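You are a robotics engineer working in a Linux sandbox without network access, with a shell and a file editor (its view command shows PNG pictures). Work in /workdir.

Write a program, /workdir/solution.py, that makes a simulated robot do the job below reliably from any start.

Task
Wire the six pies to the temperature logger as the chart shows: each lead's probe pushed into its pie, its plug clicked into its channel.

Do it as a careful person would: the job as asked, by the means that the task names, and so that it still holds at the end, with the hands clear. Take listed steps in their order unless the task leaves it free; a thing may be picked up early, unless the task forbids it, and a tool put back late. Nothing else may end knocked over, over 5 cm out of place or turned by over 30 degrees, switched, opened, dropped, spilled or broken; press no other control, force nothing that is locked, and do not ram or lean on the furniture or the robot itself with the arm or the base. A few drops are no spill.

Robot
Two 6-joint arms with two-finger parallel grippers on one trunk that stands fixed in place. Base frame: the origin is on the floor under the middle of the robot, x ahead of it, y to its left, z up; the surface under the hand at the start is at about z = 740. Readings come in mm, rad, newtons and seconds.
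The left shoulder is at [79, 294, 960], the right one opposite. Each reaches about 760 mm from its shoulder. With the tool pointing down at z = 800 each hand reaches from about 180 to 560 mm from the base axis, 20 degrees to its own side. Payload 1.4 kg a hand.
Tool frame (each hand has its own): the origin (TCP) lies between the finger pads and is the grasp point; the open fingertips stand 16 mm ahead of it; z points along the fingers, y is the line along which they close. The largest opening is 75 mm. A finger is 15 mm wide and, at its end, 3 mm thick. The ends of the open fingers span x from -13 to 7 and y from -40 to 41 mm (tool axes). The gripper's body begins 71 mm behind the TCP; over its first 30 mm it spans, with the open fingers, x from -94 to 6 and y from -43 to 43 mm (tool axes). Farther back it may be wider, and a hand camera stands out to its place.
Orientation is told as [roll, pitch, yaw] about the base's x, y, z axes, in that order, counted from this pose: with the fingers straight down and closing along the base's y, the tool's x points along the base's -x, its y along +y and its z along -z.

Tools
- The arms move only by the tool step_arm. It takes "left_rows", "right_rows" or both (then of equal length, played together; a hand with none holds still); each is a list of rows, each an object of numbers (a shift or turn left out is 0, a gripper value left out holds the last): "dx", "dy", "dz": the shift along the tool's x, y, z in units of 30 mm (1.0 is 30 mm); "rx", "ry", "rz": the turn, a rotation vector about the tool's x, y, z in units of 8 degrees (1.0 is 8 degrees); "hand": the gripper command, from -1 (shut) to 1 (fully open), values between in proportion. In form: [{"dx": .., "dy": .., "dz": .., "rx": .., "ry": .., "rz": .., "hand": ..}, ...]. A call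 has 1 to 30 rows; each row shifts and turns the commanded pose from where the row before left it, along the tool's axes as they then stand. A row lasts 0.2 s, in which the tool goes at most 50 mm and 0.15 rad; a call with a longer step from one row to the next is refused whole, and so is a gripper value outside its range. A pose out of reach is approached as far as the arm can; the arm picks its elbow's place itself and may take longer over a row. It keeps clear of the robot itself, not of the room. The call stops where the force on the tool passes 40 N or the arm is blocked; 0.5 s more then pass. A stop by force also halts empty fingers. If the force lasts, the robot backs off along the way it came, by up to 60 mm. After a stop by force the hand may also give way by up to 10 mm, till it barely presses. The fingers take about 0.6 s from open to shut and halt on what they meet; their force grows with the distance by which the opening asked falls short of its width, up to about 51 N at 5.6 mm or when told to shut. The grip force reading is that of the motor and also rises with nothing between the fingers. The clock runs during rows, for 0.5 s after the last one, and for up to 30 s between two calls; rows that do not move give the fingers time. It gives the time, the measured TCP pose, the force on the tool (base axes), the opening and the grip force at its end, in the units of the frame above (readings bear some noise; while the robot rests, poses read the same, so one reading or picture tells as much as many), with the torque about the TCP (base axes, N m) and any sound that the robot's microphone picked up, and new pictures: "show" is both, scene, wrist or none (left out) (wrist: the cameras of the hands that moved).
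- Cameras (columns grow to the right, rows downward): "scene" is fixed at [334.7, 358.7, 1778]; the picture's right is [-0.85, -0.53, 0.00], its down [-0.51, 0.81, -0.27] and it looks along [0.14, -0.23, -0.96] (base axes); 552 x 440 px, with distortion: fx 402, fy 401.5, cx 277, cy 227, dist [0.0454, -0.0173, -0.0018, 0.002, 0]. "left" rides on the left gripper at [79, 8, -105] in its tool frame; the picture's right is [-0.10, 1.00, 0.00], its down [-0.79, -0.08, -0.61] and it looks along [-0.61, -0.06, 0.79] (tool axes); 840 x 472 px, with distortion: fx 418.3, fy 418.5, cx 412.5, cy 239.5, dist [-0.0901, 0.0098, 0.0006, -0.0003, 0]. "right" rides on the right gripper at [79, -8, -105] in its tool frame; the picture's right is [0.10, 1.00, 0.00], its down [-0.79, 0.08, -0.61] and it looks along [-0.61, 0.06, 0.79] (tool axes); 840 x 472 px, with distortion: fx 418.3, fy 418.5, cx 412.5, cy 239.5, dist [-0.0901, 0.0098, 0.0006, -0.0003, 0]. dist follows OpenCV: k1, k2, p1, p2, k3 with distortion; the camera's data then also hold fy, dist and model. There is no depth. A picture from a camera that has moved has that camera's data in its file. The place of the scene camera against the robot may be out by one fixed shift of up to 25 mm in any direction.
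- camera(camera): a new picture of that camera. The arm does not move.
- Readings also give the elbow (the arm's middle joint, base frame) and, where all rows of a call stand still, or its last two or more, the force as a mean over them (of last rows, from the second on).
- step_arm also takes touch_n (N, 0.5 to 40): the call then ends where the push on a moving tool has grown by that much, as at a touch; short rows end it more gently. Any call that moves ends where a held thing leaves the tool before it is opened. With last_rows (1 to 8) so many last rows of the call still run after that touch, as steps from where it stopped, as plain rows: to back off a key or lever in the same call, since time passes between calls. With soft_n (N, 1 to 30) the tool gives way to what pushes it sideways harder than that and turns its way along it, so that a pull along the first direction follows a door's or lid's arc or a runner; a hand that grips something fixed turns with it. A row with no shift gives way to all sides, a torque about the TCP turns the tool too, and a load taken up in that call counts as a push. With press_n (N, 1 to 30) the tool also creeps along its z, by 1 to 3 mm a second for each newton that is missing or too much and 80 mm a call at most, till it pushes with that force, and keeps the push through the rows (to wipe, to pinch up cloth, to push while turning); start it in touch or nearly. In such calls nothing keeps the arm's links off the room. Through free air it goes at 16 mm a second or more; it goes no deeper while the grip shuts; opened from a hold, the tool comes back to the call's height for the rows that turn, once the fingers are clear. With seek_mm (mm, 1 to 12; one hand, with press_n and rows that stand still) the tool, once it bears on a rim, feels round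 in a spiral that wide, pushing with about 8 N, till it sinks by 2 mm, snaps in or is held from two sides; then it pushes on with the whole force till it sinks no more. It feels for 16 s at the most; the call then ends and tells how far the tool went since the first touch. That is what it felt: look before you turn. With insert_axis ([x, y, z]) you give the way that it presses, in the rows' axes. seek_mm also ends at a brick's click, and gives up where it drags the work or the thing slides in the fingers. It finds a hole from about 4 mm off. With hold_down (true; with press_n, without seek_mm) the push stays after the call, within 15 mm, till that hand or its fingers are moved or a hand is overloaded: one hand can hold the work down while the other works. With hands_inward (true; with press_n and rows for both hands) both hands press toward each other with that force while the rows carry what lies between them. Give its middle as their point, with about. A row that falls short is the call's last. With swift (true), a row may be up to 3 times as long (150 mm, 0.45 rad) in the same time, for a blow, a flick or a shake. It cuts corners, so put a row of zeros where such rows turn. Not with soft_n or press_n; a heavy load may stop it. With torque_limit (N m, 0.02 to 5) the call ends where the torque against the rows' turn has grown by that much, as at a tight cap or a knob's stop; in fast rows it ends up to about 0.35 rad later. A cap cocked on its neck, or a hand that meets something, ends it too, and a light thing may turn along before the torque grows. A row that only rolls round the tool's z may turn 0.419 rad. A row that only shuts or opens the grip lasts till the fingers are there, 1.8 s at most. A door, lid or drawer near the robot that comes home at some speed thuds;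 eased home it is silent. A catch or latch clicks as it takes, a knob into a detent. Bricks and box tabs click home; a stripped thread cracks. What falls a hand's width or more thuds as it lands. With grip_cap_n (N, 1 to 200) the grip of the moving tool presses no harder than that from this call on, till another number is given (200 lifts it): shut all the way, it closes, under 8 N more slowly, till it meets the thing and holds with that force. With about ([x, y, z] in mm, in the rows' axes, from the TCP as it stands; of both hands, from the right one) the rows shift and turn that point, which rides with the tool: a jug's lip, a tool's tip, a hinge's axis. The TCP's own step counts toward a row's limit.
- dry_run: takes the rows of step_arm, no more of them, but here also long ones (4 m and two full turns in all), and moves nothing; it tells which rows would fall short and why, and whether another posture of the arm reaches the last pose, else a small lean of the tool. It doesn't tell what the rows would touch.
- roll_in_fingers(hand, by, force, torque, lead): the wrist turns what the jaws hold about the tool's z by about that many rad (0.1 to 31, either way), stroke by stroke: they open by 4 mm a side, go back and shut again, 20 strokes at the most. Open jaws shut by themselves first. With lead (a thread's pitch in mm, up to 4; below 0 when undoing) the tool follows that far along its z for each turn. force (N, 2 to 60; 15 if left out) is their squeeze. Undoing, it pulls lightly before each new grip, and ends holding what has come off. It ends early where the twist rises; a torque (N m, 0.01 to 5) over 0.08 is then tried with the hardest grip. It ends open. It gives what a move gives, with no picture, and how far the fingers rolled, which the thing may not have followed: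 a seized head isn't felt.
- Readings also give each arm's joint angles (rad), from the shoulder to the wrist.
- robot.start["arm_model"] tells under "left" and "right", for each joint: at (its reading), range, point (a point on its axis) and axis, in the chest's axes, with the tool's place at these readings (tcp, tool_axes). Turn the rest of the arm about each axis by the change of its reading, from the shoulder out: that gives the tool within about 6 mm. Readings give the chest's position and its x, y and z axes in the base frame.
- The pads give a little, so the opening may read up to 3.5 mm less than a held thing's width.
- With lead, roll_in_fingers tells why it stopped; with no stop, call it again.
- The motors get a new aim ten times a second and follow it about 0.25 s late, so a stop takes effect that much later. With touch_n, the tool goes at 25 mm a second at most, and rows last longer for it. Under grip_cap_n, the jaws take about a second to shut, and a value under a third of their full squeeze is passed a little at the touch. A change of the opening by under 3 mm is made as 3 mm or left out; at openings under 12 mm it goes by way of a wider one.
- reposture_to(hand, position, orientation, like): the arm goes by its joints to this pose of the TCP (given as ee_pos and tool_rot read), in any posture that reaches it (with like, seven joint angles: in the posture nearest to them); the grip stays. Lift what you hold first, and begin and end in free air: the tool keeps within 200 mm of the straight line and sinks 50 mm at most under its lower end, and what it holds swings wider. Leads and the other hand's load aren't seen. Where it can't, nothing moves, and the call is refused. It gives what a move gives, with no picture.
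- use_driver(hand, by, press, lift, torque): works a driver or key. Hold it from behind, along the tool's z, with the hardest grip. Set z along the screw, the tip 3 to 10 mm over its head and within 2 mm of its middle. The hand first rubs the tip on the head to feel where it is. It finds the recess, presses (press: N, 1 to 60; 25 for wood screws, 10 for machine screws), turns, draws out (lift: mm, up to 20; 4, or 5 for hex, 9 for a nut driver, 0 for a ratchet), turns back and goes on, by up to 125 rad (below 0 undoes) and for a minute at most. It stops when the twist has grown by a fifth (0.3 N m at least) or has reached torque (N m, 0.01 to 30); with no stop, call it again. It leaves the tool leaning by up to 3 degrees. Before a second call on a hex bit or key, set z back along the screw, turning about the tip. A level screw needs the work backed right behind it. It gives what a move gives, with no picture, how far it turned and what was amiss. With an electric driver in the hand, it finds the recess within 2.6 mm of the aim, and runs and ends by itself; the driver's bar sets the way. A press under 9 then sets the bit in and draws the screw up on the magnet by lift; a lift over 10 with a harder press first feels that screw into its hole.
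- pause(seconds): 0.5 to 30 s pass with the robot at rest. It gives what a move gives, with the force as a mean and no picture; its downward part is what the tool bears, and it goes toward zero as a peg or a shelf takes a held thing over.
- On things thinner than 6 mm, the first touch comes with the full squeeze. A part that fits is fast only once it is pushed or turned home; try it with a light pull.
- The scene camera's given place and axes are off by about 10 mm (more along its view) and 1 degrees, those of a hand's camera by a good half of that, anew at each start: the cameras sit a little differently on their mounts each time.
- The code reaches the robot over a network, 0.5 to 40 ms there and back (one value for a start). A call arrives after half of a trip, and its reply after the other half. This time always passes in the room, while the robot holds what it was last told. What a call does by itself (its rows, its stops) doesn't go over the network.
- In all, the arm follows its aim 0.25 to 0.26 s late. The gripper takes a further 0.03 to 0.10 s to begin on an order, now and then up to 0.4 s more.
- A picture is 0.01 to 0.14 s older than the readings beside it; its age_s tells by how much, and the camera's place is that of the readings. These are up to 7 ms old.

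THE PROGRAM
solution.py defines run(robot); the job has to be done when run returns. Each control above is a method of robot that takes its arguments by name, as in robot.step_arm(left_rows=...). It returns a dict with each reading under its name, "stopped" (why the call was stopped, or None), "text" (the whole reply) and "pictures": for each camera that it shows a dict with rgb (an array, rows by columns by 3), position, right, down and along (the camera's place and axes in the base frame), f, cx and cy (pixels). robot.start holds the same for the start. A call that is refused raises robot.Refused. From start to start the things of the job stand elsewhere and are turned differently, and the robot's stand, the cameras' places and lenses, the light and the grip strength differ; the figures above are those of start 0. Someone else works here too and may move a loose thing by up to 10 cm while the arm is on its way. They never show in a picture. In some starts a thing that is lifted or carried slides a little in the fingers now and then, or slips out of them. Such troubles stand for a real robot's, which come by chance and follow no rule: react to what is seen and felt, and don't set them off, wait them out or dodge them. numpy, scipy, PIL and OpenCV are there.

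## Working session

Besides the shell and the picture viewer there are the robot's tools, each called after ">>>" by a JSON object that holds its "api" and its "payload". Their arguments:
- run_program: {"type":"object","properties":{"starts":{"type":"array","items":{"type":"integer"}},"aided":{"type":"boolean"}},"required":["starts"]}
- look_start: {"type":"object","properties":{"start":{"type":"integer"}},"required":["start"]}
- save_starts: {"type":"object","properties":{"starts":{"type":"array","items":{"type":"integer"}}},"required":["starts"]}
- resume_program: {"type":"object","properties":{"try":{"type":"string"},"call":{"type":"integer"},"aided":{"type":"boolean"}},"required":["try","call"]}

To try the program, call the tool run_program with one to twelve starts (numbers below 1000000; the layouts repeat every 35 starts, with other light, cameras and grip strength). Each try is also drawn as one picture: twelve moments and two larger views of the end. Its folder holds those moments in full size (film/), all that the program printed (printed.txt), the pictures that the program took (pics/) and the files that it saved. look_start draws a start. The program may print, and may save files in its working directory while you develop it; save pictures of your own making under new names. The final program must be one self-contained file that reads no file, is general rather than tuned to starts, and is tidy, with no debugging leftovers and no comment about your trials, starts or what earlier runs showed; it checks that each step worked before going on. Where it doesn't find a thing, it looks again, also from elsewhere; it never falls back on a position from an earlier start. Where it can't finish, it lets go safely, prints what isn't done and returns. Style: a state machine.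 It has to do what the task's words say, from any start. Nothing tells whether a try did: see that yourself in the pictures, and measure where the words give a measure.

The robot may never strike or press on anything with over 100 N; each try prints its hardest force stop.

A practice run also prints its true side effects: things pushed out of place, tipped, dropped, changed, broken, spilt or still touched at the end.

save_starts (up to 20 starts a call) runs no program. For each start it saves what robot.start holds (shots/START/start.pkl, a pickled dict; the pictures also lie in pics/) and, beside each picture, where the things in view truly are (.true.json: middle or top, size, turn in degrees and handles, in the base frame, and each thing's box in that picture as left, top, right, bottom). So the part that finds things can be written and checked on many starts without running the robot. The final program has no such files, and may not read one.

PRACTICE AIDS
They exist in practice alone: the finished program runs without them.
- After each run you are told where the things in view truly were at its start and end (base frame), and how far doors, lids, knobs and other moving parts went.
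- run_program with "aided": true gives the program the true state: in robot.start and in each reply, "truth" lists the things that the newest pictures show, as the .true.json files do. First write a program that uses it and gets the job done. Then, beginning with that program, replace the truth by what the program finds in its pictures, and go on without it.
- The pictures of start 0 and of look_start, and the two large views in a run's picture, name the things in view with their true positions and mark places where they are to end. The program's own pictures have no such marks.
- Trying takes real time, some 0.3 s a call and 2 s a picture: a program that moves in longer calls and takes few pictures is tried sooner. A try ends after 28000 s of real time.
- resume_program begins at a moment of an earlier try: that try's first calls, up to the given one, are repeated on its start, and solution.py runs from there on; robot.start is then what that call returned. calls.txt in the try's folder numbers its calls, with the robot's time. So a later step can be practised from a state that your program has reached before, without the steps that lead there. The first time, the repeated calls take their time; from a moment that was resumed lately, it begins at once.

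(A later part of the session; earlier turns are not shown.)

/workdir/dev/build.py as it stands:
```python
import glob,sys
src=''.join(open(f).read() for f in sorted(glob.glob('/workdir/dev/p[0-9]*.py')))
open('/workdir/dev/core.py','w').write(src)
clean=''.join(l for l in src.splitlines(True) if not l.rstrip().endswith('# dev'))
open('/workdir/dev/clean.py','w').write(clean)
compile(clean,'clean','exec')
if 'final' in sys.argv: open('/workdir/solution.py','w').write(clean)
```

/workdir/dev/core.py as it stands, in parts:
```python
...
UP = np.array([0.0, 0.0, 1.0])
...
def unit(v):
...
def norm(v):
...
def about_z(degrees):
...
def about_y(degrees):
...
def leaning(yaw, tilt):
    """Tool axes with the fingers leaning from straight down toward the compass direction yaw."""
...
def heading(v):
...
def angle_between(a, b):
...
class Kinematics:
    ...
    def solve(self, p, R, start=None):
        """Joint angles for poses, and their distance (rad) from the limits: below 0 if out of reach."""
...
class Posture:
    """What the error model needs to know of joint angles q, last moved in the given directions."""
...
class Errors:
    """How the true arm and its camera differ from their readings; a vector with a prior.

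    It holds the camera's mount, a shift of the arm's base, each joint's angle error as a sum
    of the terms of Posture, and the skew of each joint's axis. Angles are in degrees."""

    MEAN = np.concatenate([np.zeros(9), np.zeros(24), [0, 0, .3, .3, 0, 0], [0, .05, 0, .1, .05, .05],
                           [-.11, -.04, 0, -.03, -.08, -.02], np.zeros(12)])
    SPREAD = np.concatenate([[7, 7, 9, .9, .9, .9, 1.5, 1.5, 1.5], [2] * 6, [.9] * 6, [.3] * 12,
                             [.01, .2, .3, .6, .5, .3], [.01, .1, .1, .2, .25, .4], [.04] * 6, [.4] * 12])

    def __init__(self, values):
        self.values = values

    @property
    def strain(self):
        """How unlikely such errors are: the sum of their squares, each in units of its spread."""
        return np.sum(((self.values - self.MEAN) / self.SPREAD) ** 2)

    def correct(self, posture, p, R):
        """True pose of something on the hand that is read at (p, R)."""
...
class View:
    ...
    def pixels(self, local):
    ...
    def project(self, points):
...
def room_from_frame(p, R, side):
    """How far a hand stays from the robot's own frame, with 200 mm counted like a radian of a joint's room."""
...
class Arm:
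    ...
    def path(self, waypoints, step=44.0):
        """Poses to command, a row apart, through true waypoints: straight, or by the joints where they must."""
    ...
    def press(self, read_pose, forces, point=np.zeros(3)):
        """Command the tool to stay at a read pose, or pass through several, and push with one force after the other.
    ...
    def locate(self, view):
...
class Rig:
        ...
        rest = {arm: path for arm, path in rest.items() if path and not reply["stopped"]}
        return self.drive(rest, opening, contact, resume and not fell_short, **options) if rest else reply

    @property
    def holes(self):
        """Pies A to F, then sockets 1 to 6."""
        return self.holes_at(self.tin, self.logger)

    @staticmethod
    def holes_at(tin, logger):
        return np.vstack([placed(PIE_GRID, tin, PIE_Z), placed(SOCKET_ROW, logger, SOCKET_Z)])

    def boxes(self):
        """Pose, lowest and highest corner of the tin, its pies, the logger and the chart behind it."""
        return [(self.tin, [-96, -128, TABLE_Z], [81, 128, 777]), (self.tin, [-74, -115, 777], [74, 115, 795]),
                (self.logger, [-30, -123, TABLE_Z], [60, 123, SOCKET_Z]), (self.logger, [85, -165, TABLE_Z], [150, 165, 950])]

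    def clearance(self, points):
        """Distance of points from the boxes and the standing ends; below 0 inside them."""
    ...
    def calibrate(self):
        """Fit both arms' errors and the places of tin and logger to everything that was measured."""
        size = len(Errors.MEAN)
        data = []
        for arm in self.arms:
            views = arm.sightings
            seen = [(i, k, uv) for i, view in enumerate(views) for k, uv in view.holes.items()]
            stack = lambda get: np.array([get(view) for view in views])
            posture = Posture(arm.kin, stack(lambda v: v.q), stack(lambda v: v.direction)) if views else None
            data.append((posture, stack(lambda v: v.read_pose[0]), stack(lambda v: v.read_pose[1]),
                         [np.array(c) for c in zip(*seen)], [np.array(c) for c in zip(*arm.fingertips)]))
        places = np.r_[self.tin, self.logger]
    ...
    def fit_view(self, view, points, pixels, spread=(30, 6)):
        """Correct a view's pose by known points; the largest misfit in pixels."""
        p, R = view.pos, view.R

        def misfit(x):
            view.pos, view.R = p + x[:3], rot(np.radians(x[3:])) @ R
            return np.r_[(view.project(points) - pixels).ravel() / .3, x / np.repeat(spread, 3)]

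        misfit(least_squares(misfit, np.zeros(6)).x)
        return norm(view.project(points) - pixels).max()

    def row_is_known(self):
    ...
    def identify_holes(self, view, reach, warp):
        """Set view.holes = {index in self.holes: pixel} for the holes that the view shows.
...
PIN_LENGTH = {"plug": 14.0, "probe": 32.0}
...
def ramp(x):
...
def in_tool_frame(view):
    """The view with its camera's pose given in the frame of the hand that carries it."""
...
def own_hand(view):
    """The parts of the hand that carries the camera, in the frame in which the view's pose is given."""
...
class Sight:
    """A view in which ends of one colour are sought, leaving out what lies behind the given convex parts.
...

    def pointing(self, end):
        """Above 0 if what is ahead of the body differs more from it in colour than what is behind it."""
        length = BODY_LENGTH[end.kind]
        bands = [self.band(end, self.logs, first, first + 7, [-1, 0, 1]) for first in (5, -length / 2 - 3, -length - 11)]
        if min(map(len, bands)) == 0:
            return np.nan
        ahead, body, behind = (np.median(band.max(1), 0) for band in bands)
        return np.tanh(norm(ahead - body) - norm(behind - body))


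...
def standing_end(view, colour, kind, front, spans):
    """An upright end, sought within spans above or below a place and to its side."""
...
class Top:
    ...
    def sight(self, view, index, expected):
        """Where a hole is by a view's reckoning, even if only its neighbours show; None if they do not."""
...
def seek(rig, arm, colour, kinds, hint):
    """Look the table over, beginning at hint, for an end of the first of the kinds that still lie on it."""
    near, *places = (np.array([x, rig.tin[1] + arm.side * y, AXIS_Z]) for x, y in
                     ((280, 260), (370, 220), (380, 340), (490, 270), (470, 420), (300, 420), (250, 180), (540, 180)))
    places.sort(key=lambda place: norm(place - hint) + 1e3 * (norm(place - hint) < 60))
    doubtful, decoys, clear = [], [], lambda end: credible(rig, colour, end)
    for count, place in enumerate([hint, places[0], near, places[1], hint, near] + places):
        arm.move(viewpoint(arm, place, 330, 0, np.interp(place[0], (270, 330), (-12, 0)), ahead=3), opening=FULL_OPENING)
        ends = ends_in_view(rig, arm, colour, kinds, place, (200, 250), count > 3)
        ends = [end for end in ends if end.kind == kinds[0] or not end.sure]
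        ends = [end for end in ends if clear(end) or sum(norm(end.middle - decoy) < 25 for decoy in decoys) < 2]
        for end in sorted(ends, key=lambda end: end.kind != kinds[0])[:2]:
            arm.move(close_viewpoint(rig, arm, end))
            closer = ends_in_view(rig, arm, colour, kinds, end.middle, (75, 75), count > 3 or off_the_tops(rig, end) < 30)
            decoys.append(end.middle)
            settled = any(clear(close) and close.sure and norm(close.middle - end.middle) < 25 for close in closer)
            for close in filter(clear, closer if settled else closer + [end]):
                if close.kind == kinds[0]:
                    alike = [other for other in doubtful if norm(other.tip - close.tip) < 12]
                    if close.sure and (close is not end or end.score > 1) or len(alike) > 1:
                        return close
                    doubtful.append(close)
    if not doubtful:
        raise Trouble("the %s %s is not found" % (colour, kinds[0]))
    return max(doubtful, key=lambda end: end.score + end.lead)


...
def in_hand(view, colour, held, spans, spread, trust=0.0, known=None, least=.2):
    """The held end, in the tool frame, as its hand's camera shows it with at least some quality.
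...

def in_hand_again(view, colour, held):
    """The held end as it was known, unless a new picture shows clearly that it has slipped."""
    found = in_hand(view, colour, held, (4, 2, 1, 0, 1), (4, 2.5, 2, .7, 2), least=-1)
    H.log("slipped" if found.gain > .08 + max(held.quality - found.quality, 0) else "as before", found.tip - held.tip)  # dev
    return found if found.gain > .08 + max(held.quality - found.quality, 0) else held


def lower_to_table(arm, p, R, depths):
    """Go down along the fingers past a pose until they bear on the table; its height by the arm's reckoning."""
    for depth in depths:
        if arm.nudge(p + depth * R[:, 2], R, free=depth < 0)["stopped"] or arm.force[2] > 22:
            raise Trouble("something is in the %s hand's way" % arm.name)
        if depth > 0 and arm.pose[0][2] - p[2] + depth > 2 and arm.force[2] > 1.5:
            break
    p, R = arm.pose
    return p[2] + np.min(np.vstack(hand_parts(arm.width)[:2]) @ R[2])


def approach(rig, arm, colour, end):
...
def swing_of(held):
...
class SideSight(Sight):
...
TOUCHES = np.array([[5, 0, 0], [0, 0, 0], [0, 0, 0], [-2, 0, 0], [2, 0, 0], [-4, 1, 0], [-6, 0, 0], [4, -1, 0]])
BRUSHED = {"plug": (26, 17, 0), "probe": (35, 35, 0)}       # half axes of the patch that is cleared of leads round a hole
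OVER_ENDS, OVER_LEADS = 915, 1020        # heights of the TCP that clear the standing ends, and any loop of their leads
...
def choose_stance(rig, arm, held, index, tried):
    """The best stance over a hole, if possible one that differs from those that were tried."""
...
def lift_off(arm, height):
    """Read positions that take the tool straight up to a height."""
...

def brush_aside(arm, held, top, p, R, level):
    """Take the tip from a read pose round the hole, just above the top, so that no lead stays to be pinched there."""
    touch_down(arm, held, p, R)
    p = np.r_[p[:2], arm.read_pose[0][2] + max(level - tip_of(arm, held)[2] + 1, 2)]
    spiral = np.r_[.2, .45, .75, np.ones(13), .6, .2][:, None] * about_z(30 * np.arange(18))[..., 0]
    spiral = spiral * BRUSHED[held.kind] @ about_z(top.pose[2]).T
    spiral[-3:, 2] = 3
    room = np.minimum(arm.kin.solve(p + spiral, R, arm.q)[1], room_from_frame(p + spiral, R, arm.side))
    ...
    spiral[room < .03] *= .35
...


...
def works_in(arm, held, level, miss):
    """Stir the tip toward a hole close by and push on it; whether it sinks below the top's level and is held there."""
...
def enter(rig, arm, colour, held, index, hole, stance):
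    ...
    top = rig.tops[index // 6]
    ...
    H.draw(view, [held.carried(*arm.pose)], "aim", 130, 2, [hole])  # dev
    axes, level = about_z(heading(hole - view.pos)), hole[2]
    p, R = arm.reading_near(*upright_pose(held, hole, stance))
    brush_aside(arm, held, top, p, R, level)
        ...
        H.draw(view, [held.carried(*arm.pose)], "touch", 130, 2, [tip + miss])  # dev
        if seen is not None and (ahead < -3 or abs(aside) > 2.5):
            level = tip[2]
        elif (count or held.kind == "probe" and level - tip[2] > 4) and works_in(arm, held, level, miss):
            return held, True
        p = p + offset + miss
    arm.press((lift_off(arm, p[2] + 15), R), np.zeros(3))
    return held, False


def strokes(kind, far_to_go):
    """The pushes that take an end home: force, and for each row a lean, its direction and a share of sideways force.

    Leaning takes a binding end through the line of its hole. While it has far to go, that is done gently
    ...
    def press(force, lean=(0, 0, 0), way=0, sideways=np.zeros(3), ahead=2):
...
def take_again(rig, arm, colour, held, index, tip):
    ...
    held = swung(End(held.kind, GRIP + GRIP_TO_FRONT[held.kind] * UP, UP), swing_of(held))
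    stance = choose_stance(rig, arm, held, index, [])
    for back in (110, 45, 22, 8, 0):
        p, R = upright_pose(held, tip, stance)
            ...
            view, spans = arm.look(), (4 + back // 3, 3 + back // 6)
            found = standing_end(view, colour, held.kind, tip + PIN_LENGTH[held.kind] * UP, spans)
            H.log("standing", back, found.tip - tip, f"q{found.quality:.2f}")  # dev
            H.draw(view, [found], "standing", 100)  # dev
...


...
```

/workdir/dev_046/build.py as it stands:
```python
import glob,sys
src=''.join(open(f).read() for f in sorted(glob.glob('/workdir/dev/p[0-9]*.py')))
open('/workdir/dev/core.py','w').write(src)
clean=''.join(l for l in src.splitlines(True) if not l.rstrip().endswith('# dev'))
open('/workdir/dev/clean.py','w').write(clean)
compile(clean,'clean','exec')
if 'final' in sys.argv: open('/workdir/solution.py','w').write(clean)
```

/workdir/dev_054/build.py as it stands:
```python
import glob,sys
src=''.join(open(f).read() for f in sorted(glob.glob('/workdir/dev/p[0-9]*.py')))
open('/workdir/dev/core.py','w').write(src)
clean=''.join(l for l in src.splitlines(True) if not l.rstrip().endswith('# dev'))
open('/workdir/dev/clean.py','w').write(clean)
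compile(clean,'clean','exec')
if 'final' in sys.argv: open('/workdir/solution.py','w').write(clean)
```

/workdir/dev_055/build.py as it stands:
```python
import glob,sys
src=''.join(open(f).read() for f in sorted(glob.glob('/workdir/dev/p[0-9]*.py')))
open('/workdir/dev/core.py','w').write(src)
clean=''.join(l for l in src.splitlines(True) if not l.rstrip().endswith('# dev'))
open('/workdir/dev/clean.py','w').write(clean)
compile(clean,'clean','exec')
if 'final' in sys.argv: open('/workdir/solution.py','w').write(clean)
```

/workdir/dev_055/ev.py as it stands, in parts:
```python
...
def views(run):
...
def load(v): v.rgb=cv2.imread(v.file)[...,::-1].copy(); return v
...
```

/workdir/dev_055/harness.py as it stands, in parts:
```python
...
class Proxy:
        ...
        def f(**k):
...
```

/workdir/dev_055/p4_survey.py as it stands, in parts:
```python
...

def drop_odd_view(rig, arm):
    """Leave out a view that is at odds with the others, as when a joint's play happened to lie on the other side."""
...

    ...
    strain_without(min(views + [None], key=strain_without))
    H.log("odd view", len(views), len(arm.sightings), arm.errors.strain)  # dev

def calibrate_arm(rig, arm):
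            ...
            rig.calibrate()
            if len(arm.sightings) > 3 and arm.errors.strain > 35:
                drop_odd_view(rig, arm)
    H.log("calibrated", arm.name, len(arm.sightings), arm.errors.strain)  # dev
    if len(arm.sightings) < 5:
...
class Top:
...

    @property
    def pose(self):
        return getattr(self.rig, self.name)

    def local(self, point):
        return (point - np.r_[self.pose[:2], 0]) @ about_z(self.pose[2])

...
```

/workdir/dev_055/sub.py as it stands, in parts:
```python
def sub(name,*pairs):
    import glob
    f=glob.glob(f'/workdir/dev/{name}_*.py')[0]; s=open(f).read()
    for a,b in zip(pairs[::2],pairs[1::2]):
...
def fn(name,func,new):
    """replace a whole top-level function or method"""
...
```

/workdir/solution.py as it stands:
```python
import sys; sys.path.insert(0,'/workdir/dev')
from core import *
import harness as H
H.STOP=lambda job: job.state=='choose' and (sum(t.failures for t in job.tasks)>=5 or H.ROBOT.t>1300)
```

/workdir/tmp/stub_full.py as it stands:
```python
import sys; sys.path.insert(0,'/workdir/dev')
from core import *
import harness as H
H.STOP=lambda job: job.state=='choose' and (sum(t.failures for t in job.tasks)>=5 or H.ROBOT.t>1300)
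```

```bash
cd /workdir; cat > /tmp/e2.py <<'E'
import sys; sys.path.insert(0,'/workdir/dev'); from sub import *
fn('p7','brush_aside','''def brush_aside(arm, held, top, p, R):
    """Take the tip from the top round a read pose, just above it, so that no lead stays to be pinched at the hole."""
    p, start = np.r_[p[:2], arm.read_pose[0][2] + 2.5], heading(arm.read_pose[0] - p) - top.pose[2]
    spiral = np.r_[.4, .6, .8, np.ones(13), .7, .45][:, None] * about_z(start + 30 * np.arange(18))[..., 0]
    spiral = spiral * BRUSHED[held.kind] @ about_z(top.pose[2]).T
    spiral[-3:, 2] = 3
    room = np.minimum(arm.kin.solve(p + spiral, R, arm.q)[1], room_from_frame(p + spiral, R, arm.side))
    spiral[room < .03] *= .5
    arm.press((np.vstack([lift_off(arm, p[2] + 2), p + spiral]), R), np.zeros(3))
    H.log("brushed", arm.read_pose[0] - p - spiral[-1], arm.force, f"room {room.min():.2f}")  # dev
''')
sub('p7','''    brush_aside(arm, held, top, p, R, level)
    for count''','''    for count''','''        if seen is not None and (ahead < -3 or abs(aside) > 2.5):
            level = tip[2]
        elif (count or held.kind == "probe" and level - tip[2] > 4) and works_in(arm, held, level, miss):
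            return held, True
        p = p + offset + miss
''','''        p = p + offset + miss
        if seen is not None and (ahead < -3 or abs(aside) > 2.5):
            level = tip[2]
            if count == 0:
                brush_aside(arm, held, top, p, R)
        elif (count or held.kind == "probe" and level - tip[2] > 4) and works_in(arm, held, level, miss):
            return held, True
''','''{"plug": (26, 17, 0), "probe": (35, 35, 0)}''','''{"plug": (25, 17, 0), "probe": (20, 20, 0)}''')
sub('p3','''    def pointing(self, end):''','''    def needle_length(self, end):
        """How long a probe's needle looks against a pie, on which it is a darker line; the pie's hole does not count."""
        band = self.band(end, self.logs, 26, 46, np.arange(-4.5, 4.6, .5))
        if len(band) < 12:
            return np.nan
        level, warmth = band.mean(-1), band[..., 0] - band[..., 2]
        darker = np.minimum(level[:, :-10], level[:, 10:]) - level[:, 5:-5]
        warm = np.min([warmth[:, k:k + 9] for k in range(3, 8)], 0) > .55 * np.median(warmth)
        return 25.5 + np.cumsum(ramp((darker - .09) / .08) * warm - .5, 0).max(1).argmax()

    def pointing(self, end):''')
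fn('p5','in_hand_again','''def in_hand_again(view, colour, held):
    """The held end as it was known, unless a new picture over its hole shows clearly that it has slipped.

    A swing in the fingers hardly shows on the body, but it makes a needle look longer."""
    found = in_hand(view, colour, held, (4, 2, 1, 0, 1), (4, 2.5, 2, .7, 2), least=-1)
    H.log("slipped" if found.gain > .08 + max(held.quality - found.quality, 0) else "as before", found.tip - held.tip)  # dev
    held = found if found.gain > .08 + max(held.quality - found.quality, 0) else copy.copy(held)
    if held.kind == "probe":
        view, seeming = in_tool_frame(view), End(held.kind, held.front + held.seeming, held.axis)
        excess = Sight(view, colour, own_hand(view)).needle_length(seeming) - PIN_LENGTH["probe"]
        if excess > 3:
            ray = unit(seeming.tip - view.pos)
            shift = min(excess * np.tan(np.arccos(ray @ held.axis)), 10)
            axis = about_y(np.degrees(shift / norm(held.tip - held.grip))) @ held.axis
            held.front, held.axis = held.grip + GRIP_TO_FRONT["probe"] * axis, axis
            H.log("SWUNG", excess, f"{swing_of(held):.1f}")  # dev
    return held
''')
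fn('p4','drop_odd_view','')
sub('p4','''            if len(arm.sightings) > 3 and arm.errors.strain > 35:
                drop_odd_view(rig, arm)
''','','len(arm.sightings), arm.errors.strain)','len(arm.sightings), np.sum(((arm.errors.values - Errors.MEAN) / Errors.SPREAD) ** 2))')
sub('p1','''    @property
    def strain(self):
        """How unlikely such errors are: the sum of their squares, each in units of its spread."""
        return np.sum(((self.values - self.MEAN) / self.SPREAD) ** 2)

''','')
E
python3 /tmp/e2.py; grep -n "in_hand_again\|fit_view\|strain" dev/p*.py | cut -c1-150; sed -n 104,116p dev/p4_survey.py; cat dev/sub.py
```

```text
dev/p2_arm.py:361:    def fit_view(self, view, points, pixels, spread=(30, 6)):
dev/p2_arm.py:386:                self.fit_view(view, holes[list(view.holes)], np.array(list(view.holes.values())))
dev/p4_survey.py:98:            rig.fit_view(view, rig.holes[list(pairs)], view.project(found[list(pairs.values())]))
dev/p5_pick.py:217:def in_hand_again(view, colour, held):
dev/p7_insert.py:153:    held, seen = in_hand_again(view, colour, held), top.sight(view, index, hole)
dev/p7_insert.py:161:        held = in_hand_again(view, colour, held)
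            if pose is not None:
                rig.logger = pose
                return
    raise Trouble("the logger is not found")





def calibrate_arm(rig, arm):
    """Look at tin and logger from postures like those of the work."""
    tin, logger = np.r_[rig.tin[:2], PIE_Z], np.r_[rig.logger[:2], SOCKET_Z]
    between = (2 * tin + logger) / 3
def sub(name,*pairs):
    import glob
    f=glob.glob(f'/workdir/dev/{name}_*.py')[0]; s=open(f).read()
    for a,b in zip(pairs[::2],pairs[1::2]):
        assert s.count(a)==1,(name,s.count(a),a)
        s=s.replace(a,b)
    open(f,'w').write(s)
def fn(name,func,new):
    """replace a whole top-level function or method"""
    import glob,re
    f=glob.glob(f'/workdir/dev/{name}_*.py')[0]; s=open(f).read()
    m=re.search(r'^( *)def '+func+r'\(',s,re.M); ind=m.group(1)
    e=re.search(r'\n\n+(?= {0,%d}[^ \n])'%len(ind),s[m.start():])
    end=m.start()+e.start() if e else len(s.rstrip('\n'))
    open(f,'w').write(s[:m.start()]+new.strip('\n')+s[end:])
```

```bash
cd /workdir; cat > /tmp/e3.py <<'E'
import sys; sys.path.insert(0,'/workdir/dev'); from sub import *
sub('p4','''is not found")





def calibrate_arm''','''is not found")


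def calibrate_arm''')
sub('p1','''[.04] * 6, [.4] * 12])
''','''[.04] * 6, [.4] * 12])
    OFFSETS = slice(9, 15)           # the constant parts of the joints' angle errors
''')
sub('p2','''    def fit_view(self, view, points, pixels, spread=(30, 6)):
        """Correct a view's pose by known points; the largest misfit in pixels."""''','''    @staticmethod
    def fit_view(view, points, pixels):
        """Correct a view's pose by known points."""''','np.repeat(spread, 3)','np.repeat([30, 6], 3)','''        return norm(view.project(points) - pixels).max()
''','')
sub('p7','''    axes, level = about_z(heading(hole - view.pos)), hole[2]
''','''    axes, level, upright = about_z(heading(hole - view.pos)), hole[2], held.axis
''','''        held = in_hand_again(view, colour, held)
        tip =''','''        held = in_hand_again(view, colour, held)
        if angle_between(held.axis, upright) > 5.5:
            break
        tip =''','''            found = standing_end(view, colour, held.kind, tip + PIN_LENGTH[held.kind] * UP, spans)
''','''            hole = top.sight(view, index, np.r_[tip[:2], top.z])
            if hole is not None and norm((hole - tip)[:2]) > 6:
                tip = np.r_[hole[:2], tip[2]]
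            found = standing_end(view, colour, held.kind, tip + PIN_LENGTH[held.kind] * UP, spans)
''','''    stance = choose_stance(rig, arm, held, index, [])
''','''    top, stance = rig.tops[index // 6], choose_stance(rig, arm, held, index, [])
''')
E
python3 /tmp/e3.py; python3 dev/build.py; cat > dev/t86.py <<'E'
# incremental calibration, replayed
import sys; sys.path.insert(0,'dev')
from ev import *
H.log=lambda *a:0
def go(run):
    cks=sorted(glob.glob(f'runs/{run}/ck/*'),key=lambda f:int(f.split('/')[-1].split('_')[0]))
    rig=pickle.load(open(cks[0],'rb')).rig; vs=[v for v in views(run) if v.tag=='survey' and v.n<65]
    old=[a.errors for a in rig.arms]; tin,logger=rig.tin,rig.logger
    for a in rig.arms: a.sightings=[]; a.errors=Errors(Errors.MEAN.copy())
    vs=[v for v in vs if v.width<5][-20:]; rig.tin,rig.logger=vs[0].tin,vs[0].logger; t=time.process_time()
    for v in vs:
        a=v.arm=rig.left if v.arm=='left' else rig.right
        load(v); a.locate(v)
        if len(rig.identify_holes(v,*((60,.18) if len(a.sightings)<2 else (25,.1))))>=4: a.sightings.append(v); rig.calibrate()
    s=f'{run} {time.process_time()-t:.1f}s dtin {rig.tin-tin} dlog {rig.logger-logger}'
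    for a,o in zip(rig.arms,old):
        p,R=np.r_[rig.tin[:2],860],leaning(-a.side*30,30); q=a.kin.solve(p,R,a.q)[0]; P=Posture(a.kin,q,np.zeros(6))
        s+=f' | {len(a.sightings)} strain {np.sum(((a.errors.values-Errors.MEAN)/Errors.SPREAD)**2):.0f} was {np.sum(((o.values-Errors.MEAN)/Errors.SPREAD)**2):.0f} dtcp {a.errors.correct(P,p,R)[0]-o.correct(P,p,R)[0]} dmount {(a.errors.values-o.values)[:3]}'
    return s
if __name__=='__main__':
    from multiprocessing import Pool
    print('\n'.join(Pool(2).map(go,[r[5:] for a in sys.argv[1:] for r in sorted(glob.glob(f'runs/{a}*'))])))
E
python3 dev/t86.py 059
```

```text
multiprocessing.pool.RemoteTraceback: 
"""
Traceback (most recent call last):
  File "/workdir/dev/t86.py", line 14, in go
    if len(rig.identify_holes(v,*((60,.18) if len(a.sightings)<2 else (25,.1))))>=4: a.sightings.append(v); rig.calibrate()
           ~~~~~~~~~~~~~~~~~~^^^^^^^^^^^^^^^^^^^^^^^^^^^^^^^^^^^^^^^^^^^^^^^^^^
  File "/workdir/dev/core.py", line 702, in identify_holes
    holes, view.holes = self.holes, {}
                        ^^^^^^^^^^
  File "/workdir/dev/core.py", line 611, in holes
    return self.holes_at(self.tin, self.logger)
           ~~~~~~~~~~~~~^^^^^^^^^^^^^^^^^^^^^^^
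  File "/workdir/dev/core.py", line 615, in holes_at
    return np.vstack([placed(PIE_GRID, tin, PIE_Z), placed(SOCKET_ROW, logger, SOCKET_Z)])
                      ~~~~~~^^^^^^^^^^^^^^^^^^^^^^
  File "/workdir/dev/core.py", line 81, in placed
    return points @ about_z(pose[2]).T + [pose[0], pose[1], z]
                            ~~~~^^^
TypeError: 'NoneType' object is not subscriptable
"""

The above exception was the direct cause of the following exception:

Traceback (most recent call last):
  File "/workdir/dev/t86.py", line 22, in <module>
    print('\n'.join(Pool(2).map(go,[r[5:] for a in sys.argv[1:] for r in sorted(glob.glob(f'runs/{a}*'))])))
                    ~~~~~~~~~~~^^^^^^^^^^^^^^^^^^^^^^^^^^^^^^^^^^^^^^^^^^^^^^^^^^^^^^^^^^^^^^^^^^^^^^^^^^^
TypeError: 'NoneType' object is not subscriptable
```

```bash
cd /workdir; sed -i 's/vs=\[v for v in vs if v.width<5\]\[-20:\]/vs=[v for v in vs if v.width<5 and v.tin is not None and v.logger[2]!=v.tin[2]][:20]/; s/and v.n<65/and v.n<80/' dev/t86.py; python3 dev/t86.py 059 2>&1 | tail -14
```

```text
059_start631 5.0s dtin [ 1.3 -1.4  0.2] dlog [ 1.3 -1.   0.2] | 9 strain 11 was 17 dtcp [ 1.1 -1.5 -0. ] dmount [-0.2 -0.3  0.1] | 10 strain 7 was 22 dtcp [ 1.1 -0.7  0.8] dmount [ 0.2 -0.9  0.2]
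059_start632 6.1s dtin [-1.1  0.1  0.1] dlog [-1.   0.3  0.1] | 10 strain 9 was 18 dtcp [-1.1  0.3 -0. ] dmount [-0.1 -0.5  0.3] | 10 strain 12 was 23 dtcp [-1.6  0.4  0.3] dmount [ 0.6 -0.4  0.2]
059_start635 5.1s dtin [-1.   1.6  0.3] dlog [-0.7  2.2  0.2] | 9 strain 7 was 13 dtcp [-1.6  1.5  0.1] dmount [-0.1  0.2  0.2] | 10 strain 13 was 34 dtcp [-1.5  1.7 -0.1] dmount [-0.1 -0.3  0.3]
059_start638 5.2s dtin [-0.1 -0.6 -0.2] dlog [ 0.  -1.  -0.2] | 10 strain 6 was 25 dtcp [-0.2 -0.7 -0.3] dmount [-0.  -0.5  0. ] | 10 strain 6 was 15 dtcp [-0.4 -0.8  0.3] dmount [ 0.3 -0.3  0.2]
059_start639 4.0s dtin [-0.4 -0.3  0.1] dlog [-0.4 -0.1  0.1] | 10 strain 8 was 29 dtcp [-0.6  0.1  0.1] dmount [0.  0.3 0.2] | 10 strain 6 was 18 dtcp [-0.3 -0.3 -0. ] dmount [0.  0.5 0.1]
059_start640 6.9s dtin [ 0.4 -0.7 -0.3] dlog [ 0.5 -1.4 -0.3] | 10 strain 12 was 17 dtcp [ 0.5 -1.1  0.2] dmount [0.2 0.3 0. ] | 10 strain 10 was 29 dtcp [ 0.8 -1.   0.5] dmount [ 0.6 -0.3 -0. ]
059_start642 5.2s dtin [-4.6 -1.3 -0.4] dlog [-4.9 -2.3 -0.4] | 10 strain 10 was 8 dtcp [-4.1 -0.4  0.2] dmount [-0.8 -0.7  0.1] | 10 strain 37 was 18 dtcp [  4.8 -11.3  -5.6] dmount [-0.4 -1.  -0.1]
059_start644 5.5s dtin [ 0.5 -0.1 -0.1] dlog [ 0.5 -0.4 -0.1] | 9 strain 11 was 21 dtcp [ 0.5 -0.5 -0.2] dmount [-0.4 -1.3 -0.1] | 10 strain 11 was 16 dtcp [-0.1  0.3  0.3] dmount [ 0.5 -0.9  0.3]
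059_start645 6.9s dtin [-1.1 -0.4  0.1] dlog [-1.1 -0.3  0.1] | 10 strain 12 was 35 dtcp [-1.4 -0.5  0.2] dmount [-0.4  0.6 -0.2] | 10 strain 6 was 16 dtcp [-1.2 -0.7  0. ] dmount [ 0.1 -0.3  0.1]
059_start646 7.3s dtin [1.1 0.7 0.2] dlog [1.1 1.2 0.2] | 10 strain 8 was 20 dtcp [ 0.9  0.9 -0. ] dmount [-0.2 -0.9  0.2] | 10 strain 6 was 24 dtcp [1.  0.8 0.1] dmount [-0.4 -0.2  0.1]
059_start647 6.1s dtin [ 1.4 -0.9 -0.1] dlog [ 1.4 -1.1 -0.1] | 10 strain 8 was 16 dtcp [ 1.  -1.2  0.2] dmount [ 0.3 -0.6  0.4] | 10 strain 6 was 15 dtcp [ 1.  -0.5  0.3] dmount [ 0.2 -0.8  0.2]
059_start648 7.1s dtin [-0.5  1.8  0.1] dlog [-0.3  2.1  0.2] | 10 strain 11 was 29 dtcp [-0.2  1.1  0.8] dmount [-0.4 -1.   0.3] | 10 strain 7 was 19 dtcp [-0.8  1.7  0.2] dmount [ 0.3 -0.1  0.5]
```

```bash
cd /workdir; python3 - <<'E'
import sys; sys.path.insert(0,'/workdir/dev'); from sub import *
sub('p2','''        """Fit both arms' errors and the places of tin and logger to everything that was measured."""''','''        """Fit both arms' errors and the places of tin and logger to everything that was measured.

        The joints' play shifts all holes of one view together, and holes that fit badly count less."""''')
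E
python3 dev/build.py; cp tmp/stub_full.py solution.py
```

```text
(no output)
```

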